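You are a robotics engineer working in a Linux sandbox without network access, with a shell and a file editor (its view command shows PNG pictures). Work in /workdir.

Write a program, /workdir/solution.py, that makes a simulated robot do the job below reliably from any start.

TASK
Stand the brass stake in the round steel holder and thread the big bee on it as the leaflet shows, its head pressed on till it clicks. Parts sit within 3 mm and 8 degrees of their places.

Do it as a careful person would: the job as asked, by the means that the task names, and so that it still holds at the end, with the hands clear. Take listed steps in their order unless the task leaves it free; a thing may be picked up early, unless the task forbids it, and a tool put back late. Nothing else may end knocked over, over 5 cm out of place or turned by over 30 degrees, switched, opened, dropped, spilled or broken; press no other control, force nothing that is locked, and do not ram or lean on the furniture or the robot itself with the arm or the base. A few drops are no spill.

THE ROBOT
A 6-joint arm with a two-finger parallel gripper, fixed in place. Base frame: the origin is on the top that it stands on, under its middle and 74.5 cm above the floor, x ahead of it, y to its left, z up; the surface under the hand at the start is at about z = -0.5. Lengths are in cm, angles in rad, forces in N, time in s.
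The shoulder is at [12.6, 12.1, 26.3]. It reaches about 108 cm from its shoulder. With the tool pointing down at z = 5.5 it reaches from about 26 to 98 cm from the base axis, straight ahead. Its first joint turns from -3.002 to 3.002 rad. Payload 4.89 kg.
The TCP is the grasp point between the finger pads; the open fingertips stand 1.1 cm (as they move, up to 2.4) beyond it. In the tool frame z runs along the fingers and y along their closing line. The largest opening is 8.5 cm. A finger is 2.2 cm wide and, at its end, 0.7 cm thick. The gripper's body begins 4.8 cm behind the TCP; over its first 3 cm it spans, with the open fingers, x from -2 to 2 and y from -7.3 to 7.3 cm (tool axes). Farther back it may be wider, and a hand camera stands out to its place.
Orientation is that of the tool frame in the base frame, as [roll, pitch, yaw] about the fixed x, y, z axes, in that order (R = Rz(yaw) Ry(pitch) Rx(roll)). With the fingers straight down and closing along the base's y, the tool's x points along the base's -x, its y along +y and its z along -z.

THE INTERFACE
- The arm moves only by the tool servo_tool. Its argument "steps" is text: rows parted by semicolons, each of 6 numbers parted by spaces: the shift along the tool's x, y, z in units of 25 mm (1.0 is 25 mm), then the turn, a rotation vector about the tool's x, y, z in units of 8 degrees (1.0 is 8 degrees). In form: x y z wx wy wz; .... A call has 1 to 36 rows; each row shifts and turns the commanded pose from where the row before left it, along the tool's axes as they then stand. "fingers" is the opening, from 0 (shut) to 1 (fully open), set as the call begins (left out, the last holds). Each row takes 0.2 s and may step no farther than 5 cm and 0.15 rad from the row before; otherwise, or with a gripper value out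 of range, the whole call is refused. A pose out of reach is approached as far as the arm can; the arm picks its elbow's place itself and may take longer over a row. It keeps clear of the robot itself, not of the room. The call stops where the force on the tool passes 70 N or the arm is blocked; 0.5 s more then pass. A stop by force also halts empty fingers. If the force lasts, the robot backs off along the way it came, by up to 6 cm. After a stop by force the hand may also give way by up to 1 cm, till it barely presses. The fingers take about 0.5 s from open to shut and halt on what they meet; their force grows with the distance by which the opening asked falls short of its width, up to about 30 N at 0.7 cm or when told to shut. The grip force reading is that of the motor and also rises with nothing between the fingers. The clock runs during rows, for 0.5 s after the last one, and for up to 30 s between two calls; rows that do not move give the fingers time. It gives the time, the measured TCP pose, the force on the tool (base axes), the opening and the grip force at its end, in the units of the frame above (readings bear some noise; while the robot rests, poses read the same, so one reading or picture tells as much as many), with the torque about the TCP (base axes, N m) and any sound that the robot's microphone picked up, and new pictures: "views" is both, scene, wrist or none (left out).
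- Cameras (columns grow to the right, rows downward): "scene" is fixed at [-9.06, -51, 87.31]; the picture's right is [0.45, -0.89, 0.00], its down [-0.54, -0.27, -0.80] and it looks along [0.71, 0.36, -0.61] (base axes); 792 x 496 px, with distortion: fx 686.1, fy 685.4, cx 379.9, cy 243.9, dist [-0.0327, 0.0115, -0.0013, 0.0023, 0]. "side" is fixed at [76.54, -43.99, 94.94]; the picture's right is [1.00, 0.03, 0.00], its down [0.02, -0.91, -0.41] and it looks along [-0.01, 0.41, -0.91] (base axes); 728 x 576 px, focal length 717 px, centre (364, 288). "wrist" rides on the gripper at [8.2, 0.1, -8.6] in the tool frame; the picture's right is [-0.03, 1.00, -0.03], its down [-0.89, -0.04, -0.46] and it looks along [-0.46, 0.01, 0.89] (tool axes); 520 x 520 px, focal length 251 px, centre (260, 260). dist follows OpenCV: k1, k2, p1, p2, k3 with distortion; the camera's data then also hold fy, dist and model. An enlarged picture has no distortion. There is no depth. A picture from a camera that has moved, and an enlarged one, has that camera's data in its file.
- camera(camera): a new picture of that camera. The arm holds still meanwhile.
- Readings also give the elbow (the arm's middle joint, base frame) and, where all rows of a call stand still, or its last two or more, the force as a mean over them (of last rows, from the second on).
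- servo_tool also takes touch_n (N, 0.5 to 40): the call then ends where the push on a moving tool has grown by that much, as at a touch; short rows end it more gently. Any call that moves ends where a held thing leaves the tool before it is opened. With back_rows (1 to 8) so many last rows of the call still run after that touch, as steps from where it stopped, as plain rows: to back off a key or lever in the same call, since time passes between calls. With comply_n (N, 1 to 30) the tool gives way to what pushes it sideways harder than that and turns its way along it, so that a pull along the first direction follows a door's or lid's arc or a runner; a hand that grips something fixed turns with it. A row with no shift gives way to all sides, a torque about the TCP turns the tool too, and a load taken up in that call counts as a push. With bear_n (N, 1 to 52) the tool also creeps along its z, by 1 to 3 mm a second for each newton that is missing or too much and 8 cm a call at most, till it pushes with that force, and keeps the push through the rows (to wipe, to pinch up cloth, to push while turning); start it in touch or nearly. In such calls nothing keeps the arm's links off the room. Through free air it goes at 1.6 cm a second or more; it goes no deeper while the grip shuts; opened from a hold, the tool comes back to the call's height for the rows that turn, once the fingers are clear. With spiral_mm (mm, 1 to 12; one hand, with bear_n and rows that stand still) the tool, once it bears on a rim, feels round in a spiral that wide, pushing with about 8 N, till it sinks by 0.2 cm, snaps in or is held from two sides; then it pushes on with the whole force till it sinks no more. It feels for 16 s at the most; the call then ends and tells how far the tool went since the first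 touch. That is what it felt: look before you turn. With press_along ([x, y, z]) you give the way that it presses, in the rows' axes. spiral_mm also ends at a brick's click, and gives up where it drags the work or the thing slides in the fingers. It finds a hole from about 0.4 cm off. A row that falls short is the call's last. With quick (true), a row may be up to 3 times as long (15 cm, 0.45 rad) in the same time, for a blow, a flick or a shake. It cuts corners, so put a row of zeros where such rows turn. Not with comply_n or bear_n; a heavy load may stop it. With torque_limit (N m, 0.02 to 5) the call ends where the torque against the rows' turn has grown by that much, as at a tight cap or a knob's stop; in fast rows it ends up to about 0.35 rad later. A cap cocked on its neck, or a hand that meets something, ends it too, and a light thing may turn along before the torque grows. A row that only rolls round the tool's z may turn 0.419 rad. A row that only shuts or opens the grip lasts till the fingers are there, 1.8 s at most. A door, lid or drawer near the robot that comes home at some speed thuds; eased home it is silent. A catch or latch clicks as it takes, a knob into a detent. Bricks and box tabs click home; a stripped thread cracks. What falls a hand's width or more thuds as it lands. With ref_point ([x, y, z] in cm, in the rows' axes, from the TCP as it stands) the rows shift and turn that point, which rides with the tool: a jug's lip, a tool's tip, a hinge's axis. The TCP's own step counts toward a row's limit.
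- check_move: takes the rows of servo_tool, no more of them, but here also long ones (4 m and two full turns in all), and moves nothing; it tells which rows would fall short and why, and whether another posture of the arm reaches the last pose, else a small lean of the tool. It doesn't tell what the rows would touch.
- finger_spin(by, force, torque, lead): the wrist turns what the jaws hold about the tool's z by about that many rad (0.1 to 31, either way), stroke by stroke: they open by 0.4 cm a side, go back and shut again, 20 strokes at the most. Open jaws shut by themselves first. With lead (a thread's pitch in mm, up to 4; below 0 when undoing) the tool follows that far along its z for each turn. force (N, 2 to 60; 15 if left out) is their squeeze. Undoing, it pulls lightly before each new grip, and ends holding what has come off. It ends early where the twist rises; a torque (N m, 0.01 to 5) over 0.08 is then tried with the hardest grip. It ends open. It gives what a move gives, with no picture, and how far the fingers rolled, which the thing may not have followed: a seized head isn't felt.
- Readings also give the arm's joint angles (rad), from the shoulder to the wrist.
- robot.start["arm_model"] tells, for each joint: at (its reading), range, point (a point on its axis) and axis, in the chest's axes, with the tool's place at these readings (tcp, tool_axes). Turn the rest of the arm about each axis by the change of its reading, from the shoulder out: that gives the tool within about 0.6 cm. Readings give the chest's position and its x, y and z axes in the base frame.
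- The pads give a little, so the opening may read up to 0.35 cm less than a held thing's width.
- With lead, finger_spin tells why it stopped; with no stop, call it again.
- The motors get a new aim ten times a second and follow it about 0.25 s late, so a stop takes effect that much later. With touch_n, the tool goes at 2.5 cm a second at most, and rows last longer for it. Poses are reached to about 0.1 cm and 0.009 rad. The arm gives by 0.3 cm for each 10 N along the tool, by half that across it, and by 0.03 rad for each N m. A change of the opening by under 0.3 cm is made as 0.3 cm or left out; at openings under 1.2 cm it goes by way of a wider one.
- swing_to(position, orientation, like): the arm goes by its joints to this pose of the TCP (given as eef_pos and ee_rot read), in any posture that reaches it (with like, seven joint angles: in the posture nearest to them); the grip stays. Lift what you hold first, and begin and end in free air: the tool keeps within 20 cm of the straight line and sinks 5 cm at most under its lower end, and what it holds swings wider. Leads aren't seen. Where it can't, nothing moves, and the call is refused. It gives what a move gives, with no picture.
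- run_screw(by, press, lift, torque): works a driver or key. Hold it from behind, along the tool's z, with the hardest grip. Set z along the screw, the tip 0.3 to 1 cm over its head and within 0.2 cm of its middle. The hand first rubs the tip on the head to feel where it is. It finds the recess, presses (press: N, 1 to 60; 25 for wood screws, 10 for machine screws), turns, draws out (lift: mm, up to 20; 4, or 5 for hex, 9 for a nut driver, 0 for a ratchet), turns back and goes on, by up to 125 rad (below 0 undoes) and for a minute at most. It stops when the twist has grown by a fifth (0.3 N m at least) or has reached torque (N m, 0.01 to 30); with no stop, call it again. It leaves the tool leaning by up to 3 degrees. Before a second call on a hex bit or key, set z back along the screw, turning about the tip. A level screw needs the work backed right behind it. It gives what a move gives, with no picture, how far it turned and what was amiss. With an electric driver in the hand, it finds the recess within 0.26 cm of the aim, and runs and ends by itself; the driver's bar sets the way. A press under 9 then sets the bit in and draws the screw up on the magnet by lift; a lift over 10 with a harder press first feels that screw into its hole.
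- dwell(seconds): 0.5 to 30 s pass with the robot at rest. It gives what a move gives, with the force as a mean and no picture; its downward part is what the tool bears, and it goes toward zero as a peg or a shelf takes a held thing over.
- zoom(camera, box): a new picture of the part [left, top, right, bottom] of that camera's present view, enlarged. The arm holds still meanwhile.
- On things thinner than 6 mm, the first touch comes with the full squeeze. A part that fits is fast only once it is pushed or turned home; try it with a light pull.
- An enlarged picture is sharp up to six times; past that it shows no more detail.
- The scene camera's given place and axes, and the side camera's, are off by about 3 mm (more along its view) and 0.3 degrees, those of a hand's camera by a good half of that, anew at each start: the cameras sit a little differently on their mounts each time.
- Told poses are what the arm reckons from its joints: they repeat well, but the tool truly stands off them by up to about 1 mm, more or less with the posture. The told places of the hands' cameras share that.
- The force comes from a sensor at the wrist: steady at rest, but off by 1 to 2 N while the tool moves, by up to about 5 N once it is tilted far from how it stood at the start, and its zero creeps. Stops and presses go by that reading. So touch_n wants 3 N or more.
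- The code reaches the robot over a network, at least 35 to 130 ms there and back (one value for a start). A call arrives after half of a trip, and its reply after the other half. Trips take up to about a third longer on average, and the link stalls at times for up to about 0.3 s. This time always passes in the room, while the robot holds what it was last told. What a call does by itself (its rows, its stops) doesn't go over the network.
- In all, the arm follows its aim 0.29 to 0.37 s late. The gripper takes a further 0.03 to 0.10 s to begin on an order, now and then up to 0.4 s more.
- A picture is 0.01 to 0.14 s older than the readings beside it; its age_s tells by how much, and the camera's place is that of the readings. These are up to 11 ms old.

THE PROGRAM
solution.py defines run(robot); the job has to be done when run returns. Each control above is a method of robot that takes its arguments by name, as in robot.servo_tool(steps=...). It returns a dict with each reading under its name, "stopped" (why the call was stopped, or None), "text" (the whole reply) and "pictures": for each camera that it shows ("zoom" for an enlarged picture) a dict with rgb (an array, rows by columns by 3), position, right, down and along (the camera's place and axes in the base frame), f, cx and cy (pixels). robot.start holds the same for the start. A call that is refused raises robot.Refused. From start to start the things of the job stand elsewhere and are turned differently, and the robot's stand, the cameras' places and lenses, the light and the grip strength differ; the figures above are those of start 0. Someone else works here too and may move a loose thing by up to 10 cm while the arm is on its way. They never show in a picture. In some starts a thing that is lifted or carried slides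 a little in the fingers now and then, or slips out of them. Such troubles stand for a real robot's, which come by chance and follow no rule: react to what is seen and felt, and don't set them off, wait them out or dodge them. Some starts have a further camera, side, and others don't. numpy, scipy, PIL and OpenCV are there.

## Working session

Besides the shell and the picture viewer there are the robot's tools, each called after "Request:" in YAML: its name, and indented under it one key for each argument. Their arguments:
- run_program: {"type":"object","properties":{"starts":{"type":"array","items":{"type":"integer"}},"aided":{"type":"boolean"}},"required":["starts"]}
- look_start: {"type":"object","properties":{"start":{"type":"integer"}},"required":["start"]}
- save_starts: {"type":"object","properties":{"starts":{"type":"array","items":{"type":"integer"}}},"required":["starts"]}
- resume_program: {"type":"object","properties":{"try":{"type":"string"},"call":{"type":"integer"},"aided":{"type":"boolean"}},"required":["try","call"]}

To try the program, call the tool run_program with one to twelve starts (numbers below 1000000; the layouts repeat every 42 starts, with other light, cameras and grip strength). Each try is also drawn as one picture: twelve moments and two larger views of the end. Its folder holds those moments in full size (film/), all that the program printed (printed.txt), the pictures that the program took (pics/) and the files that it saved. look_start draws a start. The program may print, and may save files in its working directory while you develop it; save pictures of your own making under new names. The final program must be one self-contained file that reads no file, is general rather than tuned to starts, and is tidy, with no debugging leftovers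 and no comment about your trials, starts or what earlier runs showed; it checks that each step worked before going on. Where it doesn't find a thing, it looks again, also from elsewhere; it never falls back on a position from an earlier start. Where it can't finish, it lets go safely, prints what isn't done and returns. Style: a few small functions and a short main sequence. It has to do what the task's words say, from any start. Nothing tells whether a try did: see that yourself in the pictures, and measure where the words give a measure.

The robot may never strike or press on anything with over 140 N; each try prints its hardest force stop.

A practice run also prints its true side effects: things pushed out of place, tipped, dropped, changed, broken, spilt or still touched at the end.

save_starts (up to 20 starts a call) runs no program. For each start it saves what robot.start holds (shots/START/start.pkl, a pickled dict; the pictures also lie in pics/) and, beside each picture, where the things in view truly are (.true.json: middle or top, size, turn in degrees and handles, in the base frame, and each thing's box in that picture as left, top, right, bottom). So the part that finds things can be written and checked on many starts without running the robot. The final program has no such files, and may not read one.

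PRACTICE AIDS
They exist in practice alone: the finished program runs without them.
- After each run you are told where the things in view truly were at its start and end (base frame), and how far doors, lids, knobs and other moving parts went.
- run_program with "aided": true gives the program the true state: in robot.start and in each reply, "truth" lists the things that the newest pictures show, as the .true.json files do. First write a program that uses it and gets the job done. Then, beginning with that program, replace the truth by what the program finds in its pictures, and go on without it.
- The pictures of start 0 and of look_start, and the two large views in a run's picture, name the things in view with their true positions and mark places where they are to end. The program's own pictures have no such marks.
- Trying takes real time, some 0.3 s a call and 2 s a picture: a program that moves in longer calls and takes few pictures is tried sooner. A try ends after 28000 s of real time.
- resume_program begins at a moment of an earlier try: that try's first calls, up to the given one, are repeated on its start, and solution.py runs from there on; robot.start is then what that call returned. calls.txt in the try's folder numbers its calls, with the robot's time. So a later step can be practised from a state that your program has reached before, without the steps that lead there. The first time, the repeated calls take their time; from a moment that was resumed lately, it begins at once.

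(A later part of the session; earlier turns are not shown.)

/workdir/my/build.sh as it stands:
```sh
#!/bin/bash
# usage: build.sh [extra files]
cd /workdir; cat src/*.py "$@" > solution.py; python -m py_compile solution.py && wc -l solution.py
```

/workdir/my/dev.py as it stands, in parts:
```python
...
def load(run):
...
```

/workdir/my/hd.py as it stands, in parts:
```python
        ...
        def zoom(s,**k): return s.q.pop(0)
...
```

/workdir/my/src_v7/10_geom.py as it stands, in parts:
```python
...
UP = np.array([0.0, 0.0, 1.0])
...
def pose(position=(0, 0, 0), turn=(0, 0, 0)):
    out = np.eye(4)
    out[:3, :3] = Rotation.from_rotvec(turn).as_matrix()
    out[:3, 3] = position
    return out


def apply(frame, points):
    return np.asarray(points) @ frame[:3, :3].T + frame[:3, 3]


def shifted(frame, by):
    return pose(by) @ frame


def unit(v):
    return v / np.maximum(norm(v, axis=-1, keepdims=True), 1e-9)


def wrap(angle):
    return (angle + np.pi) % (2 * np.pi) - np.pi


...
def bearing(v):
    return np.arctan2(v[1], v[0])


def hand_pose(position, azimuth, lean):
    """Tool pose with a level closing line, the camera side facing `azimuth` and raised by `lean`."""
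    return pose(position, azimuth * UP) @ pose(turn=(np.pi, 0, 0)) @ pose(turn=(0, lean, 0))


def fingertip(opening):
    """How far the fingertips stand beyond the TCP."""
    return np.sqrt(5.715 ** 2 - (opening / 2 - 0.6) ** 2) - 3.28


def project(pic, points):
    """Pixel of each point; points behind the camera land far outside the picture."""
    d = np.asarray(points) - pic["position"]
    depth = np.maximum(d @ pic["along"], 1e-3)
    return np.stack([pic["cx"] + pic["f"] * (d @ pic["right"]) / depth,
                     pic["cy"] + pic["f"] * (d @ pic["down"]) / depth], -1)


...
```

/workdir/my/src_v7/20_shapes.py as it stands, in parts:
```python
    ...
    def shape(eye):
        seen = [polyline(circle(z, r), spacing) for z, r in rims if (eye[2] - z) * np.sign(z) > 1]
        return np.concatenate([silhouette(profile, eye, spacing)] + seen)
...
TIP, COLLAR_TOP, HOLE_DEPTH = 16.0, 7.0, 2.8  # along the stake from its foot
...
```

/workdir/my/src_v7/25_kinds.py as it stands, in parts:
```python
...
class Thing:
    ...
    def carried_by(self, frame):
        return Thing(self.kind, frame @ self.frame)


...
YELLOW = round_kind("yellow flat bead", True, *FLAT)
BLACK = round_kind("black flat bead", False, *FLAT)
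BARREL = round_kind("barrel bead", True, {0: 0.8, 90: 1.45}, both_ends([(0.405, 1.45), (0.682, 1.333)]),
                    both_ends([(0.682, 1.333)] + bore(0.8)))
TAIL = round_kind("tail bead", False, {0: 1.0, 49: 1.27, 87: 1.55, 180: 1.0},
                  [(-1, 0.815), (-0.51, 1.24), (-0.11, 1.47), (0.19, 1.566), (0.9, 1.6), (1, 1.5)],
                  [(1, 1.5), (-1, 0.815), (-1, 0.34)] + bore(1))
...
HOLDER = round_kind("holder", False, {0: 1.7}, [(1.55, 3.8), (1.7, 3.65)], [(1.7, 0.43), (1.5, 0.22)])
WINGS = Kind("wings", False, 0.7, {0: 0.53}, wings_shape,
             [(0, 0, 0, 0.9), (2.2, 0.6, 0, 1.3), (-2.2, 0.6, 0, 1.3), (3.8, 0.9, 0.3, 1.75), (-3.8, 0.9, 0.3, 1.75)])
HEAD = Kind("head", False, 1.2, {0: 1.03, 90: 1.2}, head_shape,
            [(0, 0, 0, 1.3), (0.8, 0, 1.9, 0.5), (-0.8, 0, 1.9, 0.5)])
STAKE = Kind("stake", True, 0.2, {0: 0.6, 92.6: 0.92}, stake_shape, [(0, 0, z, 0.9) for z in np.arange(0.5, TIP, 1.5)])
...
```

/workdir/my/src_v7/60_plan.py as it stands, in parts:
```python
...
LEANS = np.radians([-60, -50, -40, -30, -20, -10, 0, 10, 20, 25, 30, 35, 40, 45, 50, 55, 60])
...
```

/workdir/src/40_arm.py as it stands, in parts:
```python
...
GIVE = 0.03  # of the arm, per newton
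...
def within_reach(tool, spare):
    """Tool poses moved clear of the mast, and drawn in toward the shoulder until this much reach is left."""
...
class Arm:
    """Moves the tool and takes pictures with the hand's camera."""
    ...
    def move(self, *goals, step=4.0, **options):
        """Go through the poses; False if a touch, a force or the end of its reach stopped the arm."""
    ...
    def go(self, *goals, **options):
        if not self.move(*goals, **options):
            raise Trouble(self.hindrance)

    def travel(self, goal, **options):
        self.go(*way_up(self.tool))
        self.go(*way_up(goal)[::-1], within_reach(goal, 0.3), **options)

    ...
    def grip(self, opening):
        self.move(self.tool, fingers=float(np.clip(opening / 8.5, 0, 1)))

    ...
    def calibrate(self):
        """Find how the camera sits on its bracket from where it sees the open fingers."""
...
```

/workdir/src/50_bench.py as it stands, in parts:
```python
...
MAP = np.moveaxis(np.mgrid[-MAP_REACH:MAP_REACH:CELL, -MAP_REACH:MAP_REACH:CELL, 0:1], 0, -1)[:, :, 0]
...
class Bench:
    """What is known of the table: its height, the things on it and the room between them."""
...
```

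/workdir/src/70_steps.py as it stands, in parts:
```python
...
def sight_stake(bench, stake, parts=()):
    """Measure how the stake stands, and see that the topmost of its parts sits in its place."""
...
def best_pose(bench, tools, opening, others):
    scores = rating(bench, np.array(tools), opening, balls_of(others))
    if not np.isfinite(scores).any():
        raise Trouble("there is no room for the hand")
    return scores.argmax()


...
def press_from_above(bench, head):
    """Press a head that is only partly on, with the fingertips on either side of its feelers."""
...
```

```bash
cd /workdir; cat src/45_finding.py src/50_bench.py src/60_plan.py
```

```text
# ---------------------------------------------------------------- recognising things

GLARE = 5.45  # the brightness at which colours wash out


def tones(pic):
    """Per pixel, on a log scale: how green, how warm and how bright it is."""
    logs = np.log(cv2.GaussianBlur(pic["rgb"].astype(np.float32), (0, 0), 1.0) + 8)
    return logs @ np.float32([[-0.5, 1, 1 / 3], [1, 0, 1 / 3], [-0.5, -1, 1 / 3]])


def table_tone(tone):
    """How green a pixel has to be to show the table rather than something grey, and how warm the table is."""
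    pale = tone[(abs(tone[..., 1] - np.percentile(tone[..., 1], 30)) < 0.22) & (tone[..., 2] < GLARE)]
    grey, green = np.percentile(pale[:, 0], (15, 97))
    for _ in range(3):
        greener = pale[:, 0] > (grey + green) / 2
        grey, green = np.median(pale[~greener, 0]), np.median(pale[greener, 0])
    if not green - grey > 0.04:
        raise Trouble("the table is not in view")
    return grey + 0.55 * (green - grey), np.median(pale[greener, 1])


def ground_masks(pic):
    """Where a picture shows the green table top, and where the wooden floor."""
    tone = tones(pic)
    green, warm = table_tone(tone)
    table = (tone[..., 0] > green) & (abs(tone[..., 1] - warm) < 0.27) & (tone[..., 2] < GLARE)
    floor = cv2.morphologyEx(np.uint8(tone[..., 1] > warm + 0.4), cv2.MORPH_OPEN, np.ones((45, 45)))
    return np.uint8(table), cv2.dilate(floor, np.ones((7, 7)))


def spun(frame, count):
    """A pose turned about the vertical in equal steps."""
    return [nudged(frame, np.r_[0, 0, 0, 0, 0, 2 * np.pi * i / count]) for i in range(count)]


YAWS = np.array(spun(np.eye(4), 90))
HEAD_TURNS = {tilt: np.concatenate([YAWS @ pose(turn=(np.radians(tilt), 0, 0)) @ roll
                                    for roll in (YAWS[::3] if tilt else YAWS[:1])]) for tilt in (0, 35, 72, 90, 108)}


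def head_poses(pic, centre):
    """For each tilt of a head at this place, the pose whose brass feelers and white eyes fit best, and how well."""
    size = int(0.4 * pic["f"] / norm(centre - pic["position"]))
    thin = cv2.morphologyEx(tones(pic), cv2.MORPH_TOPHAT, np.ones((size, size)))
    thin = cv2.dilate(thin, np.ones((size // 8 * 2 + 1,) * 2))
    toward = unit(pic["position"] - centre)
    for tilt, turns in HEAD_TURNS.items():
        feelers, eyes = (points @ turns[:, :3, :3].transpose(0, 2, 1) for points in (FEELERS[::3, :3], EYES))
        in_view = (feelers @ toward > 0) | (norm(np.cross(feelers, toward), axis=-1) > 1.2)
        brass = np.minimum(sample(thin, project(pic, centre + feelers))[..., 1] / 0.35, 1) - 0.4
        white = np.minimum(sample(thin, project(pic, centre + eyes))[..., 2] / 0.8, 1) - 0.45
        score = (brass * in_view).mean(1) + 0.5 * (white * (eyes @ toward > 0.2)).mean(1)
        yield shifted(turns[score.argmax()], centre), score.max() + 0.08 * (tilt in HEAD.rests)


def locate_head(pic, guess, spread):
    frame, _ = match([pic], ball_shape, [guess], freedom(spread))
    for _ in range(2):
        fits = []
        for start, score in head_poses(pic, frame[:3, 3]):
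            modes = np.r_[freedom(spread, (0, 0, 0.1)), freedom((0, 0, 0), (0, 0, 0.2), start)]
            fits.append((*refine([pic], head_shape, start, modes), score))
        frame, quality, _ = max(fits, key=lambda fit: fit[1] + fit[2])
    return Thing(HEAD, frame, quality)


def is_warm(pic, centre, radius, table):
    rings = centre + np.array([circle(0, share * radius) for share in (0.4, 0.55, 0.7)])
    return np.median(sample(tones(pic), project(pic, rings))[..., 1]) > table[1] + 0.4


def locate(pic, kind, guesses, spread):
    """Fit a thing that rests on the table, within `spread` of one of the guessed poses."""
    if kind is HEAD:
        return locate_head(pic, guesses[0], spread)
    swivel = 0.15 if kind is WINGS or Thing(kind, guesses[0]).lies() else 0
    return Thing(kind, *match([pic], kind.shape, guesses, freedom(spread, (0, 0, swivel))))


def resting_poses(kind, tilt, spot):
    """How a thing may lie if a patch of it shows at this spot of the table."""
    frame = kind.resting(tilt, spot)
    if kind is WINGS:
        return [turn @ pose((x, -0.9, 0)) for turn in spun(frame, 90) for x in (3.7, -3.7)]
    if kind is STAKE:
        return [shifted(turn, turn[:3, 2] * [-6.4, -6.4, 0]) for turn in spun(frame, 180)]
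    return spun(frame, 24 if tilt % 180 else 1)


def credit(thing):
    """How much a fit counts: beads seldom lie on their sides, and a knurled nut never fits quite well."""
    return thing.quality - 0.08 * (thing.tilt() > 15 and thing.kind is not HEAD) + 0.1 * (thing.kind is NUT)


def recognise(pic, spot, size, table, sought, height_doubt):
    """The thing that best explains a patch on the table, if any does. A sought one may have tumbled."""
    warm, found = is_warm(pic, spot + UP, size, table), []
    options = [(kind, 0) for kind in (YELLOW, BLACK, BARREL, TAIL, WINGS, HEAD, NUT, REST, HOLDER)]
    options += [(sought, tilt) for tilt in sought.rests if tilt] if sought else []
    for kind, tilt in options:
        if kind.warm == warm and -0.9 < max(kind.radius, 1.2) - size < (1.3 if tilt else 0.9):
            spread = 0.45 if kind.radius < 1 else 1.3
            found.append(locate(pic, kind, resting_poses(kind, tilt, spot), (spread, spread, height_doubt)))
    found = [t for t in found if t.quality > 0.35 and abs(t.frame[2, 3] - t.rest_height() - spot[2]) < 2]
    return max(found, key=credit, default=None)


def socket_of(base):
    """Pose of a stake that stands upright in the rest or the holder."""
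    return pose(base.frame[:3, 3] + (STAKE.rests[0] - base.rest_height()) * UP)


SWAY = np.r_[freedom((0, 0, 0), (0.075, 0.075, 0)), freedom((0.1, 0.1, 0.2))]


def stake_standing_in(pic, base):
    stake = Thing(STAKE, *match([pic], stake_top_shape, [socket_of(base)], SWAY))
    return [stake] if stake.quality > 0.35 else []


# ---------------------------------------------------------------- the table

CELL, MAP_REACH = 0.25, 135.0
MAP = np.moveaxis(np.mgrid[-MAP_REACH:MAP_REACH:CELL, -MAP_REACH:MAP_REACH:CELL, 0:1], 0, -1)[:, :, 0]


def table_bearing(table):
    """The direction in which the table stretches away from the arm."""
    out = MAP[table > 0] - SHOULDER * [1, 1, 0]
    out = out[abs(norm(out, axis=1) - 70) < 18]
    return bearing(np.median(unit(out), axis=0))


def patches(table, solid, smallest, share):
    """Middles and radii of the small patches of a map that have this share of table round them, largest first."""
    depth = cv2.GaussianBlur(CELL * cv2.distanceTransform(solid, cv2.DIST_L2, 5), (0, 0), 1)
    peaks = (depth == cv2.dilate(depth, np.ones((9, 9)))) & (depth > smallest) & (depth < 5)
    found = sorted(zip(MAP[peaks], depth[peaks]), key=lambda patch: -patch[1])
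    return [(spot, size) for spot, size in found if share_round(table, spot, 1.3 * size + 0.8) > share]


def islands(table, thorough):
    """The patches that the table surrounds; if thorough, also those that touch something larger."""
    solid = cv2.morphologyEx(1 - table, cv2.MORPH_CLOSE, np.ones((3, 3)))
    bumps = cv2.morphologyEx(solid, cv2.MORPH_TOPHAT, cv2.getStructuringElement(cv2.MORPH_ELLIPSE, (19, 19)))
    found = patches(table, solid, 0.45, 0.55)
    return found + [bump for bump in patches(table, bumps, 0.5, 0.35)
                    if thorough and all(norm(bump[0] - spot) > 1 for spot, _ in found)]


def share_round(table, spot, radius):
    return map_value(table, spot + circle(0, radius)).mean()


def map_value(layer, points):
    cells = np.moveaxis(points[..., :2] + MAP_REACH, -1, 0) / CELL
    return ndimage.map_coordinates(layer, cells, order=0, mode="nearest")


def signed_distance(free):
    free = np.uint8(free)
    return CELL * (cv2.distanceTransform(free, cv2.DIST_L2, 5) - cv2.distanceTransform(1 - free, cv2.DIST_L2, 5))


def without_inlets(room):
    """A map of distances in which the narrow gaps beside large things, such as the leaflets, are closed."""
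    to_large_things = signed_distance(room > -6) - 6
    return np.minimum(room, signed_distance(to_large_things > 13) + 13)


class Bench:
    """What is known of the table: its height, the things on it and the room between them."""

    def __init__(self, arm):
        self.arm = arm
        self.height, self.height_doubt = -0.5, 0.4
        self.bearing = 0.0
        self.things = []
        self.stake = None  # once it stands in the holder
        self.parts = []  # on the stake, with their poses in its frame
        self.mishaps = []  # tool poses at which something went wrong with the present part
        self.bare = self.room = self.headroom = self.tone = None
        self.variations = itertools.cycle([(0, 0), (-7, -5), (3, 3)])

    def bee(self):
        return [self.stake] + [part.carried_by(self.stake.frame) for part in self.parts] if self.stake else []

    def socket(self):
        """The stake's frame, as it stands or is to stand in the holder."""
        return self.stake.frame if self.stake else socket_of(self.find(HOLDER))

    def loose(self):
        return [thing for thing in self.things if thing.kind is not STAKE]

    def in_the_end(self):
        """Balls round what will be in the way once the bee stands, wherever its wings point."""
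        stake = Thing(STAKE, self.socket())
        return balls_of(self.loose() + [stake] + [Thing(WINGS, f) for f in spun(shifted(stake.frame, 12.8 * UP), 6)])

    def from_above(self, pic, mask, level=0.0):
        return sample(mask, project(pic, MAP + (self.height + level) * UP))

    def face_table(self):
        scene = self.arm.robot.camera(camera="scene")["pictures"]["scene"]
        self.bearing = table_bearing(self.from_above(scene, ground_masks(scene)[0]))
        self.arm.swing_round(self.bearing)

    def survey(self, sought=None):
        """Look over the table from a few places, other ones each time."""
        self.things, bare, free = [], 0, 0
        more, aside = next(self.variations)
        for ahead, left, farthest in ((52, 0, 62), (70, -3, 80), (84, -8, 115), (84, 6, 115)):
            place = apply(pose((SHOULDER[0], 0, TRAVEL_HEIGHT), self.bearing * UP), (ahead + more, left + aside, 0))
            self.arm.travel(hand_pose(place, self.bearing + np.pi, -0.15), fingers=1.0)
            self.arm.calibrate()
            pic = self.arm.look(place, 100)
            table, floor = ground_masks(pic)
            bare, free = bare | self.from_above(pic, table), free | self.from_above(pic, table | floor)
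            self.tone = table_tone(tones(pic))
            self.identify(self.from_above(pic, table, 1.0), ahead + more - 12, farthest, sought)
        self.bare, self.room = self.distances(bare), self.distances(free)
        self.headroom = without_inlets(self.room)

    def distances(self, area):
        """A map of the distance to the border of an area, in which known things count as part of it."""
        for x, y, _, radius in balls_of(self.things + self.bee()):
            area[np.hypot(MAP[..., 0] - x, MAP[..., 1] - y) < radius + 1] = 1
        return signed_distance(cv2.morphologyEx(area, cv2.MORPH_CLOSE, np.ones((5, 5))))

    def identify(self, table, nearest, farthest, sought):
        for spot, size in islands(table, sought is not None):
            balls = balls_of(self.things)
            known = (cdist([spot[:2]], balls[:, :2]) < balls[:, 3]).any()
            if known or not nearest < norm((spot - SHOULDER)[:2]) < farthest:
                continue
            spot = spot + self.height * UP
            pic = self.arm.look(spot + UP, 9)
            thing = recognise(pic, spot, size, self.tone, sought, self.height_doubt)
            doubt = thing and 0.9 - share_round(table, thing.frame[:3, 3], thing.kind.radius + 1.2)
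            if thing and thing.quality > min(doubt, 0.7):
                self.things.append(thing)
                if thing.kind in (REST, HOLDER) and not self.stake:
                    self.things += stake_standing_in(pic, thing)
                elif thing.kind is HOLDER and 2.5 < norm((thing.frame - self.stake.frame)[:2, 3]) < 12:
                    self.stake.frame[:2, 3] = thing.frame[:2, 3]

    def known(self, kind):
        return sorted((thing for thing in self.things if thing.kind is kind), key=lambda thing: -thing.quality)

    def search(self, *kinds):
        for _ in range(3):
            if not all(map(self.known, kinds)):
                self.survey(next(kind for kind in kinds if not self.known(kind)))

    def find(self, kind):
        self.search(kind)
        if not self.known(kind):
            raise Stuck(f"the {kind.name} is not to be found")
        return self.known(kind)[0]

    def free_spots(self):
        """A few roomy spots of the table within easy reach, the best first."""
        spots, balls = MAP[::6, ::6].reshape(-1, 3), np.r_[balls_of(self.things), self.in_the_end()]
        gaps = np.c_[map_value(self.bare, spots), cdist(spots[:, :2], balls[:, :2]) - balls[:, 3]].min(1)
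        merit = np.minimum(gaps, 7) - 0.2 * np.maximum(abs(norm((spots - SHOULDER)[:, :2], axis=1) - 70) - 12, 0)
        for _ in range(4):
            best = merit.argmax()
            if gaps[best] > 3:
                yield spots[best]
            merit[norm(spots - spots[best], axis=1) < 8] = -np.inf

    def free_places(self, thing):
        """Poses in which a thing could rest as it does now, at the free spots."""
        balls, here = balls_of(self.things + self.bee()), thing.grip_point() * [1, 1, 0]
        places = [place for spot in self.free_spots() for place in pose(spot) @ YAWS[::6] @ shifted(thing.frame, -here)]
        return [place for place in places if self.gaps(balls_of([Thing(thing.kind, place)]), balls).min() > 0.3]

    def gaps(self, balls, others):
        """The gap between each ball and what stands on the table."""
        points, radii = balls[..., :3], balls[..., 3]
        above = points[..., 2] - radii - self.height
        # What was not recognised counts as 3 cm high and as rising inward like a leaflet's face.
        slope = np.where(above > 3, above / 2 + 0.4 * radii, 0)
        unknown, inlet = (map_value(layer, points) + slope for layer in (self.room, self.headroom))
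        # The fingers may enter an inlet freely, the hand if it must, and the arm not at all.
        inlet = np.maximum(inlet, np.select([above < 3, above < 10], [np.inf, radii + 0.1], -np.inf))
        known = (cdist(points.reshape(-1, 3), others[:, :3]) - others[:, 3]).min(1, initial=99)
        return np.min([unknown, inlet, known.reshape(above.shape)], axis=0) - radii

    def clearance(self, tools, opening, others):
        """Per tool pose, the robot's least gap to the table and its things; far from the fingers it counts less."""
        balls = robot_balls(tools, opening)
        gaps = self.gaps(balls, others)
        gaps[:, 8:] = np.minimum(gaps[:, 8:], balls[:, 8:, 2] - balls[:, 8:, 3] - self.height)
        return (gaps / np.clip(norm(balls[..., :3] - tools[:, None, :3, 3], axis=-1) / 12, 1, 3)).min(1)

    def stereo(self, start, back, aside, points):
        """Two pictures of some points, taken past the fingers beside a tool pose, on either side if there is room."""
        arm, pics = self.arm, []
        sides = np.outer((aside, 0.75 * aside, 0.5 * aside, aside + 5), (1, -1)).ravel()
        aways = [np.maximum(start[:3, :3] @ (-back, side, -1.5), (-99, -99, 1)) for side in sides]
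        views = within_reach(np.array([shifted(start, away) for away in aways]), 0.4)
        sides = (inv(start) @ views)[:, 1, 3] / aside
        merit = np.minimum(self.clearance(views, arm.width, balls_of(self.things)), 0.5)
        merit -= np.maximum(0.1 * (1 - abs(sides)), 0.03 * (abs(sides) - 1))
        for _ in range(2):
            best = merit.argmax()
            merit[abs(sides - sides[best]) < 0.55] -= 10
            arm.move(views[best])
            pics.append(arm.look_past_held(points, 2.6))
        return pics

    def look_again(self, thing):
        """Measure a thing's pose from close by; a bead may prove to lie another way up."""
        kind, balls = thing.kind, balls_of([thing])
        pic = self.arm.look(balls[:, :3], balls[:, 3].max() + 1.3)
        seen = locate(pic, kind, [thing.frame], (1, 1, 0.1 * (kind is HOLDER)))
        for tilt in kind.rests if kind in (TAIL, YELLOW, BLACK, BARREL) else ():
            spot = thing.frame[:3, 3] - thing.rest_height() * UP
            other = locate(pic, kind, resting_poses(kind, tilt, spot), (1, 1, 0))
            seen = other if other.quality > seen.quality + 0.1 else seen
        if seen.quality < 0.35:
            raise Trouble(f"the {kind.name} is no longer where it was seen")
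        thing.frame = seen.frame

    def settle(self):
        for thing in self.things:
            thing.frame[2, 3] = self.height + thing.rest_height()


# ---------------------------------------------------------------- choosing grasps

LEANS = np.radians([-60, -50, -40, -30, -20, -10, 0, 10, 20, 25, 30, 35, 40, 45, 50, 55, 60])
TURNS = np.radians(np.arange(0, 360, 10))


def skew(thing, turn):
    """How far from square the fingers meet a thing when they come from this side."""
    return round(abs(wrap(2 * turn)) / 2, 3) if thing.lies() or thing.kind is WINGS else 0.0


def opening_for(kind, askew=False):
    return min(2 * kind.radius + (5 if askew else 1.1 if kind is WINGS else 1.5), 8.5)


def grasp_pose(thing, turn, lean):
    """Tool pose that takes a thing from a side, with the pads' lower corners just above its underside."""
    kind, frame, centre = thing.kind, thing.frame, thing.grip_point()
    if thing.is_planted():
        return shifted(frame, centre - frame[:3, 3]) @ hand_pose((0, 0, 0), turn, lean)
    sin, cos = np.sin(abs(lean) + 1e-6), np.cos(lean)
    spare = 0.4 if kind is HEAD and not thing.lies() else 0.13  # the head may creep up while it is pressed on
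    height = thing.rest_height() + centre[2] - frame[2, 3] - spare
    ahead = min(height * (cos / sin - sin / cos) / 2, (1.1 - height * sin) / cos)
    if thing.lies() and kind is not STAKE and sin > 0.45:
        ahead = max(ahead, 2.2 * cos - kind.rests[0] + 0.1)  # once it is upright, the pads must not reach below it
    across, depth = ahead * cos + height * sin - 1.1, height * cos - ahead * sin
    facing = bearing(frame[:3, 2 if thing.lies() else 0])
    return (hand_pose(centre, facing + turn, lean)
            @ pose((-np.sign(lean) * across, 0, depth - fingertip(2 * kind.radius))))


def rating(bench, tools, opening, others):
    """How good tool poses are to work at and to rise from; minus infinity where they will not do."""
    _, spare, roll = posture(tools)
    lean = np.arccos(np.clip(-tools[:, 2, 2], -1, 1))
    score = 0.5 * np.minimum(spare - 2.5, 0) - lean ** 2 + 0.5 * np.minimum(tools[:, 2, 0], 0) - 0.05 * abs(roll)
    for mishap in bench.mishaps:
        score -= 3 * np.exp(-np.square((tools - mishap) / (0.6, 0.6, 0.6, 6)).sum((1, 2)))
    able = (spare > 0.4) & (abs(roll) < 2.98) & (abs(swing(tools)) < MOST_SWING)
    able &= (lean < 1.2) & (abs(tools[:, 2, 1]) < 0.15)
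    gap = np.min([bench.clearance(t, opening, others) for t in [tools[able]] + way_up(tools[able])], axis=0)
    score[able] += np.where(gap > 0, 3 * np.minimum(gap - 1, 0), -np.inf)
    return np.where(able, score, -np.inf)


def is_clear(bench, tools):
    """Whether the hand can pass through these poses with the thing that it holds."""
    others, held = balls_of(bench.things + bench.bee()), balls_of(map(bench.arm.held.carried_by, tools))
    return (abs(posture(tools)[2]).max() < 3 and bench.clearance(tools, bench.arm.width, others).min() > 0.8
            and bench.gaps(held, others).min() > 0.2 and (held[:, 2] - held[:, 3]).min() > bench.height + 1)


def low_route(bench, goal):
    """Poses that bring the held thing above a tool pose, keeping it low for as long as the way is clear."""
    start = bench.arm.tool
    way = (goal - start)[:3, 3]
    for rise, share in itertools.product((0, 2, 4, 7, 11, 15, 20), (0.8, 0.6, 0.4, 0.2, 0)):
        top, turned_hand = max(rise, way[2] + 2), shifted(goal, way * [share - 1, share - 1, -1])
        corners = [shifted(start, rise * UP), shifted(turned_hand, rise * UP), shifted(turned_hand, top * UP),
                   shifted(goal, (top - way[2]) * UP)]
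        tools = within_reach(np.concatenate([path(a, b, 3.0) for a, b in zip(corners, corners[1:])]), 0.35)
        if is_clear(bench, tools):
            return [within_reach(corners[0], 0.35), *tools]
    return way_up(start) + way_up(goal)[::-1]


def seat_level(bench, kind):
    """Where along the stake the next part belongs."""
    if kind in (STAKE, HEAD):
        return TIP if kind is HEAD else 0.0
    return COLLAR_TOP + sum(2 * part.rest_height() for part in bench.parts) + kind.rests[0]


def seats(bench, kind):
    """The poses in the stake's frame that the next part may have; the head faces the way the wings do."""
    turns = [bearing(part.frame[:3, 0]) for part in bench.parts if part.kind is WINGS and kind is HEAD] or TURNS
    return np.array([pose(seat_level(bench, kind) * UP, turn * UP) for turn in turns])


def plan(bench, thing, early):
    """The way to grasp a thing next, and where to set it down if it cannot go straight to its seat.

    If it is too early to mount it, it will have to get there past the bee that stands by then.
    """
    leans = LEANS[LEANS <= 0] if thing.is_planted() else LEANS  # else the fingers would hide the stake's foot
    kind, ways = thing.kind, list(itertools.product(TURNS, leans))
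    grips = inv(thing.frame) @ np.array([grasp_pose(thing, *way) for way in ways])
    skews = np.array([skew(thing, turn) for turn, _ in ways])
    square = np.where(skews > 0, -np.inf, 0)
    now = then = balls_of(bench.things + bench.bee())

    def rated(places, others, askew=False):
        return np.reshape([rating(bench, p @ grips, opening_for(kind, askew), others) for p in places], (-1, len(ways)))

    if kind is STAKE or thing.tilt() < 15:
        there = square + rated(bench.socket() @ seats(bench, kind), balls_of(bench.loose()))
        stops, then = [None] * len(there), bench.in_the_end() if early else now
    else:
        stops = bench.free_places(Thing(kind, kind.resting(0 if thing.lies() else 87, bench.height * UP)))
        there = square + rated(stops, now)
    scores = there + rated([thing.frame], then)
    if scores.max(initial=-np.inf) < -5 and not thing.is_planted():
        here = np.maximum(square + rated([thing.frame], now), rated([thing.frame], now, askew=True) - 4 * skews)
        here[:, skews > {WINGS: 0.55, HEAD: 1.6}.get(kind, 1.1)] = -np.inf
        handier = bench.free_places(thing)
        onward = (rated(handier, then) + there.max(0, initial=-np.inf)).max(1, keepdims=True)
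        stops, scores = stops + handier, np.r_[scores, here + rated(handier, now) + onward - 1]
    if not np.isfinite(scores).any():
        return None, None
    stop, way = np.unravel_index(scores.argmax(), scores.shape)
    return ways[way], stops[stop]
```

```bash
cd /workdir/my; cat pa.py pr.py; ls ..; ls ../tries 2>/dev/null | tail -20; python pa.py '0[23]*' | tail -120
```

```text
from dev import *
for d in sorted(glob.glob('/workdir/runs/'+sys.argv[1]+'/rec.pkl')):
    L=pickle.load(open(d,'rb'));hd=None;out=[];cur=None
    for i,(n,k,r) in enumerate(L):
        for t in r.get('truth') or []:
            if t['name']=='bee head' and n=='zoom': hd=t
        if n!='servo_tool': continue
        if k.get('touch_n')==4 and hd and hd['centre'][2]>14 and r['eef_pos'][2]>14:
            cur=dict(g=r['grasp_force'],lean=np.degrees(hand_angles(tool_of(r))[1]),tilt=hd['tilt'],f=0,c='NO',f0=L[i-1][2]['wrist_force'][2]);out.append(cur)
        elif 'fingers' in k: cur=None
        if cur:
            if 'snap' in str(r.get('heard')): cur['c']='ok'
            elif cur['c']=='NO': cur['f']=max(cur['f'],r['wrist_force'][2]-cur['f0'])
    if out and (len(out)>1 or abs(out[0]['lean'])>5): print(d[14:-8],' | '.join('g%(g).0f lean %(lean).0f tilt %(tilt)d F %(f).0f %(c)s'%o for o in out))
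from dev import *
for d in sorted(glob.glob('/workdir/runs/'+sys.argv[1])):
    try: L=pickle.load(open(d+'/rec.pkl','rb'))
    except Exception: continue
    sn=[i for i,(n,k,r) in enumerate(L) if 'snap' in str(r.get('heard'))]
    if not sn: continue
    g=[i for i,(n,k,r) in enumerate(L[:sn[-1]]) if k.get('fingers')==0][-1];out=[];on=False
    for i in range(g,len(L)):
        n,k,r=L[i]
        if n!='servo_tool': continue
        if 'touch_n' in k: on=True;z=L[i-1][2]['eef_pos'][2];f=L[i-1][2]['wrist_force'][2];out.append('|g%.0f'%r['grasp_force'])
        if 'fingers' in k: on=False
        if on: out.append('%.0f:%.0f%s'%(100*(z-r['eef_pos'][2]),r['wrist_force'][2]-f,'*' if r.get('heard') else ''))
    print(d[14:17],d[23:].rjust(5),*out)
__pycache__
my
pics
runs
shots
solution.py
src
start0
020_start50001 g41 lean 31 tilt 2 F 12 ok
020_start7 g42 lean 29 tilt 2 F 15 ok
021_start18 g29 lean 1 tilt 2 F 12 NO | g0 lean 0 tilt 11 F 14 ok
021_start20 g29 lean 83 tilt 23 F 0 NO | g28 lean 83 tilt 23 F 0 NO | g29 lean 3 tilt 3 F 17 NO | g0 lean 3 tilt 12 F 21 ok
021_start21 g30 lean 16 tilt 2 F 7 NO | g0 lean 23 tilt 4 F 43 ok
021_start22 g28 lean -9 tilt 1 F 10 ok
021_start25 g30 lean 8 tilt 1 F 13 ok
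022_start16 g29 lean 1 tilt 1 F 12 NO | g0 lean -1 tilt 13 F 15 ok
022_start27 g26 lean 11 tilt 2 F 9 ok
023_start29 g26 lean 1 tilt 2 F 14 NO | g0 lean 2 tilt 13 F 26 ok
023_start33 g33 lean 1 tilt 0 F 15 NO | g1 lean -1 tilt 2 F 18 ok
026_start15 g26 lean 4 tilt 2 F 13 NO | g1 lean 2 tilt 7 F 18 ok
026_start29 g26 lean -1 tilt 2 F 14 NO | g1 lean -0 tilt 1 F 17 ok
026_start34 g30 lean 10 tilt 2 F 10 ok
026_start36 g32 lean 3 tilt 1 F 16 NO | g0 lean 2 tilt 8 F 16 ok
026_start39 g28 lean 2 tilt 0 F 15 NO | g0 lean 1 tilt 8 F 41 ok
026_start41 g32 lean 29 tilt 3 F 21 NO | g1 lean 24 tilt 5 F 21 ok
027_start100 g25 lean 3 tilt 2 F 14 NO | g0 lean 2 tilt 7 F 17 ok
027_start105 g26 lean 20 tilt 1 F 8 ok
027_start106 g30 lean 20 tilt 2 F 13 NO | g1 lean 2 tilt 3 F 12 ok
027_start109 g37 lean 8 tilt 2 F 17 ok
027_start111 g45 lean 27 tilt 2 F 8 ok
028_start128 g27 lean 8 tilt 2 F 9 ok
028_start130 g31 lean -0 tilt 1 F 10 NO | g0 lean 1 tilt 4 F 17 ok
028_start133 g26 lean 44 tilt 2 F 9 ok
028_start135 g28 lean 2 tilt 2 F 7 NO | g0 lean 2 tilt 3 F 2 ok
028_start138 g31 lean 0 tilt 1 F 12 NO | g0 lean -1 tilt 6 F 12 ok
030_start112 g27 lean 2 tilt 2 F 15 NO | g0 lean 0 tilt 5 F 15 ok
030_start114 g27 lean 1 tilt 1 F 13 NO | g0 lean 1 tilt 4 F 14 ok
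030_start117 g29 lean 7 tilt 3 F 12 NO | g0 lean 1 tilt 9 F 18 ok
030_start119 g42 lean 8 tilt 2 F 9 ok
031_start109 g36 lean 8 tilt 2 F 18 ok
031_start125 g37 lean 20 tilt 1 F 13 ok
031_start201 g23 lean 10 tilt 2 F 13 NO | g0 lean 0 tilt 4 F 17 ok
032_start202 g24 lean 8 tilt 2 F 13 NO | g0 lean 18 tilt 11 F 5 NO
032_start209 g35 lean 19 tilt 2 F 16 NO | g0 lean 20 tilt 6 F 48 NO
```

```bash
cd /workdir/my; python pr.py '0[23]*' | grep '|g.*|g' | cut -c1-330; python pr.py '03[01]*' | grep -v '|g.*|g' | cut -c1-200; ls ../runs | tail -8
```

```text
021    18 |g29 68:-1 74:0 76:4 78:6 80:8 92:10 99:12 111:12 126:12 143:12 140:1 |g0 199:0 200:2 204:6 204:9 204:11 216:14 262:8* 265:10 261:3
021    20 |g29 62:1 64:4 70:5 73:7 76:9 77:11 88:11 91:14 96:16 114:15 125:16 130:17 151:17 148:6 |g0 219:1 220:2 220:6 220:8 222:11 224:12 226:14 231:16 235:19 236:21 281:15* 277:8
021    21 |g30 100:0 109:2 116:4 117:5 120:6 131:7 130:3 |g0 201:1 202:2 205:5 206:7 209:8 221:9 226:12 226:14 229:15 229:18 230:20 231:22 231:24 232:27 233:29 232:30 233:33 232:34 233:37 232:38 233:41 233:43 303:35* 291:16
022    16 |g29 62:1 65:3 71:5 74:7 81:8 95:10 103:11 108:12 121:12 137:12 138:4 |g0 214:1 215:2 217:7 218:9 223:10 228:13 231:15 282:9* 284:10 281:3
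023    29 |g26 56:2 65:3 72:6 73:7 79:10 92:10 95:12 106:12 117:13 131:14 147:14 146:3 |g0 203:2 203:4 204:6 209:9 209:13 210:14 214:16 219:19 223:22 224:23 224:26 280:18* 275:6
023    33 |g33 52:1 54:4 60:5 65:8 69:10 74:12 94:10 98:13 109:14 121:14 136:15 136:3 |g1 211:1 211:2 214:7 214:9 217:13 219:14 224:16 228:18 274:12* 270:3
026    15 |g26 52:2 56:4 62:5 63:8 68:9 67:11 83:13 101:12 98:5 |g1 197:1 198:2 200:6 201:7 202:11 206:13 211:14 215:16 220:18 268:12* 265:4
026    29 |g26 71:2 75:4 80:5 84:8 86:10 91:12 101:13 116:13 131:14 130:3 |g1 208:1 208:2 210:5 211:8 212:10 215:13 220:14 227:17 274:10* 270:3
026    36 |g32 54:1 58:4 61:5 65:7 69:8 72:10 81:11 86:14 90:16 109:14 106:6 |g0 204:1 205:4 205:5 206:7 209:10 213:13 216:15 218:16 266:10* 267:5
026    39 |g28 69:1 73:2 77:5 78:7 84:10 94:11 97:12 114:13 117:15 137:15 135:3 |g0 200:1 200:3 202:6 204:9 206:11 209:15 211:16 214:20 214:21 215:26 215:27 218:31 217:33 220:36 221:39 222:41 279:34* 268:7
026    41 |g32 80:0 81:3 78:4 79:7 79:8 79:9 80:13 81:14 81:17 82:18 81:21 147:14 145:8 |g1 207:0 207:2 211:6 212:7 214:9 214:12 216:12 217:15 217:16 218:19 219:21 265:16* 261:8
027   100 |g25 57:1 59:3 65:5 68:7 70:10 80:11 85:12 100:12 109:14 109:4 |g0 210:1 211:3 211:6 212:9 213:12 216:14 223:15 227:17 275:10* 273:4
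027   106 |g30 58:1 63:3 66:5 73:8 83:9 85:10 97:13 110:12 103:2 |g1 204:1 203:3 203:6 206:9 211:10 214:12 262:7* 264:7 266:10 264:4
028   130 |g31 67:1 67:4 71:5 75:7 78:9 87:10 107:10 104:2 |g0 207:0 209:4 211:6 212:8 214:11 219:13 220:15 224:17 273:11* 271:3
028   135 |g28 82:-1 87:1 93:3 94:5 96:7 119:6 119:3 |g0 219:1 219:2 223:5* 234:6 246:6 250:8 252:12 246:2
028   138 |g31 59:2 63:3 67:5 71:7 82:7 89:10 94:12 111:11 110:5 |g0 207:1 207:3 209:6 215:7 217:10 223:12 226:12 274:8* 274:10 272:4
030   112 |g27 52:2 59:4 59:5 64:7 71:9 79:11 85:13 88:15 109:13 108:3 |g0 206:0 207:2 210:6 212:9 214:12 220:13 225:15 271:8* 274:11 269:2
030   114 |g27 68:2 71:5 78:6 80:8 84:10 96:11 98:12 114:13 126:13 125:3 |g0 215:-1 217:3 218:4 219:6 220:8 226:12 231:14 257:7* 280:8 284:12 279:3
030   117 |g29 54:1 58:3 63:5 67:7 68:9 72:11 84:11 101:12 98:3 |g0 209:1 209:2 210:5 212:7 214:11 214:12 218:14 223:16 227:18 270:14* 269:5
031   201 |g23 71:1 74:4 78:5 80:8 83:10 88:11 97:12 108:13 119:13 118:6 |g0 212:1 214:4 216:6 217:8 217:11 223:13 226:15 231:17 279:10* 277:5
030   113 |g42 83:-1 90:-0 90:3 91:7 93:8 98:10 136:5* 145:5 147:9 147:2
030   115 |g41 56:2 58:4 63:5 68:7 73:9 84:10 89:12 96:15 140:9* 143:13 143:3
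030   116 |g35 75:0 79:4 83:6 90:6 92:8 102:10 134:6* 152:6 153:9 150:3
030   118 |g35 77:-2 65:2 71:4 84:6 86:7 92:8 129:6* 140:6 146:8 147:9 147:12 146:4
030   119 |g42 77:-1 87:-1 89:2 91:4 92:9 118:7 134:7* 143:8 143:10 142:4
030   120 |g23 81:-1 68:3 72:4 79:6 86:7 94:10 102:12 146:6* 150:7 151:10 150:3
030   121 |g43 84:-1 90:-0 89:4 92:5 93:7 100:10 141:6* 146:7 148:10 147:2
030   122 |g38 77:-1 88:-1 90:2 91:6 94:7 120:6* 136:6 143:8 146:11 145:3
030   132 |g41 78:-2 89:-1 93:2 93:5 98:7 99:8 127:6* 149:5 150:8 150:10 150:4
031   109 |g36 57:1 59:4 63:6 68:8 70:10 73:11 81:12 84:14 88:16 93:18 143:12* 145:4
031   113 |g42 80:-1 86:0 89:2 89:6 90:8 98:10 137:6* 147:7 148:9 149:13 147:1
031   123 |g31 82:-1 71:4 75:6 80:7 91:8 98:10 115:6 131:3*
031   124 |g37 50:1 58:3 63:4 71:6 80:7 87:9 92:10 135:6* 139:10 138:1
031   125 |g37 106:-0 108:1 119:3 123:5 128:6 131:8 142:9 144:11 147:12 150:13 202:8* 202:11 201:6
031   137 |g27 55:-0 59:2 63:4 67:7 80:7 85:9 91:11 128:5* 137:7 138:9 138:3
031   139 |g40 59:1 58:2 67:5 70:7 70:9 81:10 86:12 90:14 94:16 144:10* 143:3
031   140 |g36 64:1 68:3 75:5 77:7 80:9 85:11 96:12 96:14 100:16 104:18 163:9* 167:13 167:4
031   141 |g36 88:-1 92:0 97:2 96:6 99:8 104:9 132:6* 153:7 154:8 154:11 154:4
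031_start139
031_start140
031_start141
031_start201
032_start202
032_start209
033_start209
034_start202
```

```bash
cd /workdir; python - <<'E'
import pickle
L=pickle.load(open('runs/032_start209/rec.pkl','rb'))
for n,k,r in L[-70:]:
    if r.get('truth') and n=='zoom':
        for t in r['truth']:
            if t['name'] in('bee head','brass stake','barrel bead','round steel holder'): print(t)
        break
E
cat runs/033_start209/printed.txt; cat runs/034_start202/printed.txt; ls runs/033_start209/pics | tail; python -c "
import pickle
L=pickle.load(open('/workdir/runs/032_start209/rec.pkl','rb'));print(L[0][2]['pictures'].keys())
L=pickle.load(open('/workdir/runs/026_start39/rec.pkl','rb'));print(L[0][2]['pictures'].keys())
L=pickle.load(open('/workdir/runs/021_start21/rec.pkl','rb'));print(L[0][2]['pictures'].keys())"
```

```text
{'name': 'round steel holder', 'centre': [100.5, -16.7, 1.6], 'size': [7.6, 7.6, 3.4], 'yaw': -147.0, 'tilt': 0, 'foot_top_z': [-0.1, 3.3]}
{'name': 'brass stake', 'centre': [100.5, -16.9, 8.5], 'size': [1.2, 1.2, 16.0], 'yaw': -14.0, 'tilt': 2, 'foot_top_z': [0.5, 16.5]}
{'name': 'barrel bead', 'centre': [100.5, -17.2, 14.7], 'size': [2.9, 2.9, 1.6], 'yaw': 126.0, 'tilt': 2, 'foot_top_z': [13.8, 15.6]}
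{'name': 'bee head', 'centre': [90.0, -25.5, 1.6], 'size': [2.4, 2.4, 3.4], 'yaw': 69.0, 'tilt': 0, 'foot_top_z': [-0.1, 3.3]}
seen [100.36 -17.12  17.65] tilt 7 q 0.53 0.64 true [100.4, -17.1, 17.8] 7 139.0
[-41.  19.] 56:4/1 52:4/1 45:6/2 41:7/1 38:9/1 34:10/2 30:12/2 29:13/2 30:16/1 27:18/2 27:19/2 26:22/1 25:24/1 24:27/2 23:28/3 22:29/3 17:32/2 19:33/2 16:35/2 -251:-0/0* -251:-1/1 2.83
False ([91.8, -9.7, 0.9], 108, -161.0) 139.0
seen [ 13.62 -91.07  17.54] tilt 13 q 0.53 0.51 true [13.5, -91.1, 17.5] 12 138.0
[110.  -8.] 19:-0/0 23:3/1 24:5/1 24:8/1 22:10/1 18:11/1 12:13/1 11:14/1 6:18/0 9:19/1 6:21/1 6:24/1 -160:0/0* -170:0/0 2.39
True ([13.1, -89.9, 17.0], 4, 144.0) 139.0
297_zoom.json
297_zoom.png
301_zoom.json
301_zoom.png
303_zoom.json
303_zoom.png
304_wrist.json
304_wrist.png
331_wrist.json
331_wrist.png
dict_keys(['scene', 'wrist', 'side'])
dict_keys(['scene', 'wrist', 'side'])
dict_keys(['scene', 'wrist', 'side'])
```

```bash
cd /workdir; cat > my/xp.py <<'E'


MODE='orig'
def tr(robot):
    r=robot.camera(camera='wrist');return {t['name']:t for t in r['truth']}
def setup(robot):
    np.set_printoptions(precision=2,suppress=True,linewidth=200)
    arm=Arm(robot);bench=Bench(arm)
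    T={t['name']:t for t in robot.camera(camera='scene')['truth']};T.update(tr(robot))
    h,s,w=(T[k] for k in('round steel holder','brass stake','pair of large wings'))
    bench.height=h['centre'][2]-1.7;bench.room=bench.headroom=bench.bare=np.full(MAP.shape[:2],50.)
    bench.things=[Thing(HOLDER,pose(h['centre']))]
    ax=unit(np.array(T['barrel bead']['centre'])-h['centre']+1.1*UP)
    bench.stake=Thing(STAKE,pose(np.array(h['centre'])-1.1*UP,np.cross(UP,ax)))
    head=Thing(HEAD,pose(TIP*UP,np.radians(w['yaw'])*UP))
    bench.parts=[Thing(k,pose(z*UP,np.radians(w['yaw'])*UP)) for k,z in((TAIL,8),(YELLOW,9.55),(BLACK,10.65),(YELLOW,11.75),(WINGS,12.83),(BARREL,14.16))]
    start=arm.tool;arm.go(within_reach(shifted(start,3*UP),.4));arm.calibrate();arm.grip(3.9);arm.go(start)
    return arm,bench,head,w
def spy(robot,arm,bench,head,every=2):
    side=robot.camera(camera='side')['pictures']['side']
    c=project(side,apply(bench.stake.frame,TIP*UP)).astype(int)
    F=bench.stake.frame.copy();F[:3,:3]=head.frame[:3,:3]
    n=arm.note;f0=np.array(arm.reply['wrist_force']);cnt=[0]
    def note(r):
        n(r);cnt[0]+=1;s=''
        if cnt[0]%every==1%every or r.get('heard'):
            T={t['name']:t for t in robot.zoom(camera='side',box=[int(c[0]-60),int(c[1]-50),int(c[0]+60),int(c[1]+46)])['truth']}
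            for k in('bee head','barrel bead','round steel holder'):
                if k in T: s+=' %s %s t%d y%d'%(k[:3],apply(inv(F),T[k]['centre']).round(1),T[k]['tilt'],T[k]['yaw'])
        print(apply(inv(F),arm.tool[:3,3]),(F[:3,:3].T@(r['wrist_force']-f0)).round(0),arm.width,r.get('heard') or '',s)
    arm.note=note
    return n
def run(robot):
    arm,bench,head,w=setup(robot)
    global press
    p=press
    def press(*a):
        n=spy(robot,arm,bench,head);print(np.degrees(hand_angles(a[1])).round(),w['yaw']);p(*a);arm.note=n
    try: press_from_above(bench,head)
    except (Stuck,Trouble) as e: print(e)
    t=tr(robot).get('bee head');print(arm.clicked,t and (t['centre'],t['tilt'],t['yaw']),w['yaw'])
def hand_angles(tool):
    return wrap(bearing(tool[:3, 1]) + np.pi / 2), np.arctan2(tool[2, 0], -tool[2, 2])
E
my/build.sh my/xp.py
```

```text
1335 solution.py
```

Request:
resume_program:
  try: "032_start209"
  call: 248
  aided: true

```text
start 209: the program ran to its end; ended at 485 s after 57 calls; force stops 0; side effects: none; picture: runs/035_start209/film.png
truly, at the start (base frame, cm): round steel holder middle [100.5, -16.7, 1.6], turned -147.0 degrees; brass stake middle [88.3, -11.4, 8.5], turned -2.0 degrees; tapered tail bead middle [90.7, -5.7, 0.9], turned 1.0 degrees; flat bead middle [79.7, -3.3, 0.5], turned 60.0 degrees; flat bead middle [61.7, -22.5, 0.5], turned 124.0 degrees; flat bead middle [69.1, -16.5, 0.5], turned -170.0 degrees; pair of large wings middle [66.5, -5.4, 0.5], turned -66.0 degrees; barrel bead middle [78.1, -14.0, 0.7], turned -35.0 degrees; bee head middle [75.2, -24.6, 1.1], turned 170.0 degrees; cutter leaflet middle [39.3, 22.3, 13.2], turned -11.0 degrees; round punch middle [26.8, 8.1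, 2.9], turned -11.0 degrees; round punch middle [25.9, 3.6, 2.9], turned -11.0 degrees; can strip middle [41.7, 3.1, 1.2], turned -16.0 degrees; strip rest middle [41.7, 3.1, 0.5], turned -16.0 degrees; round punch middle [25.0, -0.9, 2.9], turned -11.0 degrees; punch stand middle [24.5, -3.2, 0.7], turned -11.0 degrees
truly, at the end (base frame, cm): round steel holder middle [100.5, -16.7, 1.6], turned -147.0 degrees; brass stake middle [100.6, -16.9, 8.5], turned -8.0 degrees; tapered tail bead middle [100.6, -17.0, 8.5], turned 78.0 degrees; flat bead middle [100.6, -17.0, 10.0], turned -145.0 degrees; flat bead middle [100.6, -17.1, 11.1], turned -65.0 degrees; flat bead middle [100.6, -17.1, 12.2], turned 5.0 degrees; pair of large wings middle [100.1, -17.8, 13.4], turned 144.0 degrees; barrel bead middle [100.6, -17.2, 14.7], turned 132.0 degrees; bee head middle [97.6, -3.9, 6.2], turned 141.0 degrees; wooden stake rest middle [88.1, -11.5, 1.4], turned 33.0 degrees; bee leaflet middle [87.6, 12.0, 13.2], turned -14.0 degrees
[-32.  19.] 139.0
[-0.31  0.48 20.15] [ 1. -0.  1.] 1.08   bee [-0.2  0.3 17.3] t10 y139 bar [-0.5  0.2 14.2] t2 y127 rou [0.  0.  1.1] t0 y-147
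[-0.27  0.58 20.16] [ 1. -0.  2.] 1.04  
[-0.35  0.47 20.11] [1. 0. 5.] 1.08   bee [-0.2  0.3 17.2] t10 y139 bar [-0.5  0.2 14.2] t2 y127 rou [0.  0.  1.1] t0 y-147
[-0.19  0.61 20.08] [ 1. -1.  7.] 1.08  
[-0.29  0.55 20.03] [ 2. -0.  9.] 1.12   bee [-0.2  0.4 17.2] t16 y140 bar [-0.7  0.3 14.2] t3 y127 rou [0.  0.  1.1] t0 y-147
[-0.29  0.51 20.  ] [ 1. -0.  9.] 1.08  
[-0.26  0.5  19.97] [ 2. -1. 11.] 1.08   bee [-0.3  0.4 17.1] t20 y140 bar [-0.7  0.3 14.1] t3 y128 rou [0.  0.  1.1] t0 y-147
[-0.28  0.53 19.96] [ 2. -0. 12.] 1.08  
[-0.32  0.56 19.95] [ 2. -0. 16.] 1.08   bee [-0.3  0.4 17.1] t20 y141 bar [-0.7  0.3 14.1] t4 y129 rou [0.  0.  1.1] t0 y-147
[-0.27  0.47 19.97] [ 2. -0. 18.] 0.76  
[-0.29  0.59 19.98] [ 2. -0. 20.] 0.76   bee [-0.3  0.4 17.1] t21 y141 bar [-0.8  0.3 14.1] t4 y129 rou [0.  0.  1.1] t0 y-147
[-0.29  0.55 19.98] [ 2. -0. 22.] 0.76  
[-0.29  0.51 19.94] [ 2. -0. 24.] 0.76   bee [-0.4  0.3 17.1] t21 y141 bar [-0.8  0.2 14.1] t4 y130 rou [0.  0.  1.1] t0 y-147
[-0.26  0.55 19.93] [ 2. -0. 26.] 0.76  
[-0.28  0.55 19.93] [ 2.  0. 29.] 0.76   bee [-0.4  0.3 17.1] t22 y141 bar [-0.8  0.2 14.1] t4 y131 rou [0.  0.  1.1] t0 y-147
[-0.29  0.56 19.92] [ 2. -0. 30.] 0.76  
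[-0.33  0.49 19.92] [ 2.  0. 33.] 0.76   bee [-0.4  0.3 17.1] t22 y141 bar [-0.9  0.1 14.1] t4 y132 rou [0.  0.  1.1] t0 y-147
[-0.26  0.5  19.92] [ 1.  0. 34.] 0.76  
[-0.27  0.56 19.92] [ 2.  0. 37.] 0.76   bee [-0.3  0.4 17.1] t22 y141 bar [-0.9  0.3 14.1] t4 y132 rou [0.  0.  1.1] t0 y-147
[-0.27  0.5  19.92] [ 2.  1. 38.] 0.76  
[-0.3   0.55 19.91] [ 3.  0. 41.] 0.76   bee [-0.4  0.3 17.1] t23 y141 bar [-0.9  0.3 14.1] t4 y132 rou [0.  0.  1.1] t0 y-147
[-0.28  0.53 19.91] [ 2.  0. 42.] 0.76  
[-0.27  0.53 19.91] [ 2.  0. 44.] 0.76   bee [-0.4  0.3 17.1] t23 y141 bar [-0.9  0.3 14.1] t4 y132 rou [0.  0.  1.1] t0 y-147
[-0.31  0.56 19.9 ] [ 3.  0. 47.] 0.76  
[-0.3   0.51 19.9 ] [ 3.  0. 49.] 0.76   bee [-0.4  0.3 17.1] t24 y141 bar [-1.   0.2 14.1] t4 y131 rou [0.  0.  1.1] t0 y-147
[-0.24  0.59 19.95] [ 2. -1. 24.] 0.8  
the head does not click
False ([98.1, -5.6, 5.2], 127, -100.0) 139.0
```

```bash
cd /workdir; python - <<'E'
s=open('my/xp.py').read()
i=s.index('def run(robot)')
s=s[:i]+'''
FIRST,FORCE_LEAN=-1,None
def press(arm, home, axis, sways=()):
    unloaded, arm.clicked, touch, sways = arm.reply["wrist_force"][2], False, None, list(sways)
    arm.move(home, touch_n=4)
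    for _ in range(80):
        push, left = arm.reply["wrist_force"][2] - unloaded, (arm.tool - home)[:3, 3] @ axis
        level = left + GIVE * push
        touch = level if touch is None or push < 4 else touch
        sliding = arm.held and touch - level > 0.15
        clicked = arm.clicked
        enough = left < -1.2 or (push > 9 if clicked else push > 45 or sliding)
        step = 1.3 * GIVE * max(push, 0) * axis if enough else sways.pop(0) if sways and push > 22 else -0.15 * axis
        arm.move(shifted(arm.tool, step))
        if enough and arm.clicked == clicked:
            return
def press_from_above(bench, head):
    arm = bench.arm
    sight_stake(bench, bench.stake, [head.carried_by(pose(0.5 * UP))])
    crown = bench.stake.frame @ head.frame @ pose(1.1 * UP)
    homes = crown @ [hand_pose((0, 0, 0), turn + off, lean) @ pose((0.9 * np.sign(lean), 0, -fingertip(1)))
                     for turn in (0, np.pi) for off in (0, -0.15, 0.15) for lean in (LEANS if FORCE_LEAN is None else np.radians([FORCE_LEAN]))]
    home = homes[best_pose(bench, homes, 1, bench.things)]
    arm.travel(shifted(home, 2.5 * UP), fingers=1 / 8.5)
    outward = FIRST * 0.15 * crown[:3, 0] * -np.sign(crown[2, 0])
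    press(arm, home, crown[:3, 2], np.outer([1] * 5 + [-1] * 10 + [1] * 5, outward))
    arm.go(shifted(home, 3 * UP))
def run(robot):
    arm,bench,head,w=setup(robot)
    global press
    p=press
    def press(*a):
        n=spy(robot,arm,bench,head);print(np.degrees(hand_angles(a[1])).round(),w['yaw']);p(*a);arm.note=n
    try: press_from_above(bench,head)
    except (Stuck,Trouble) as e: print(e)
    t=tr(robot).get('bee head');print(arm.clicked,t and (t['centre'],t['tilt'],t['yaw']),w['yaw'])
def hand_angles(tool):
    return wrap(bearing(tool[:3, 1]) + np.pi / 2), np.arctan2(tool[2, 0], -tool[2, 2])
'''
open('my/xp.py','w').write(s)
E
my/build.sh my/xp.py
```

```text
1362 solution.py
```

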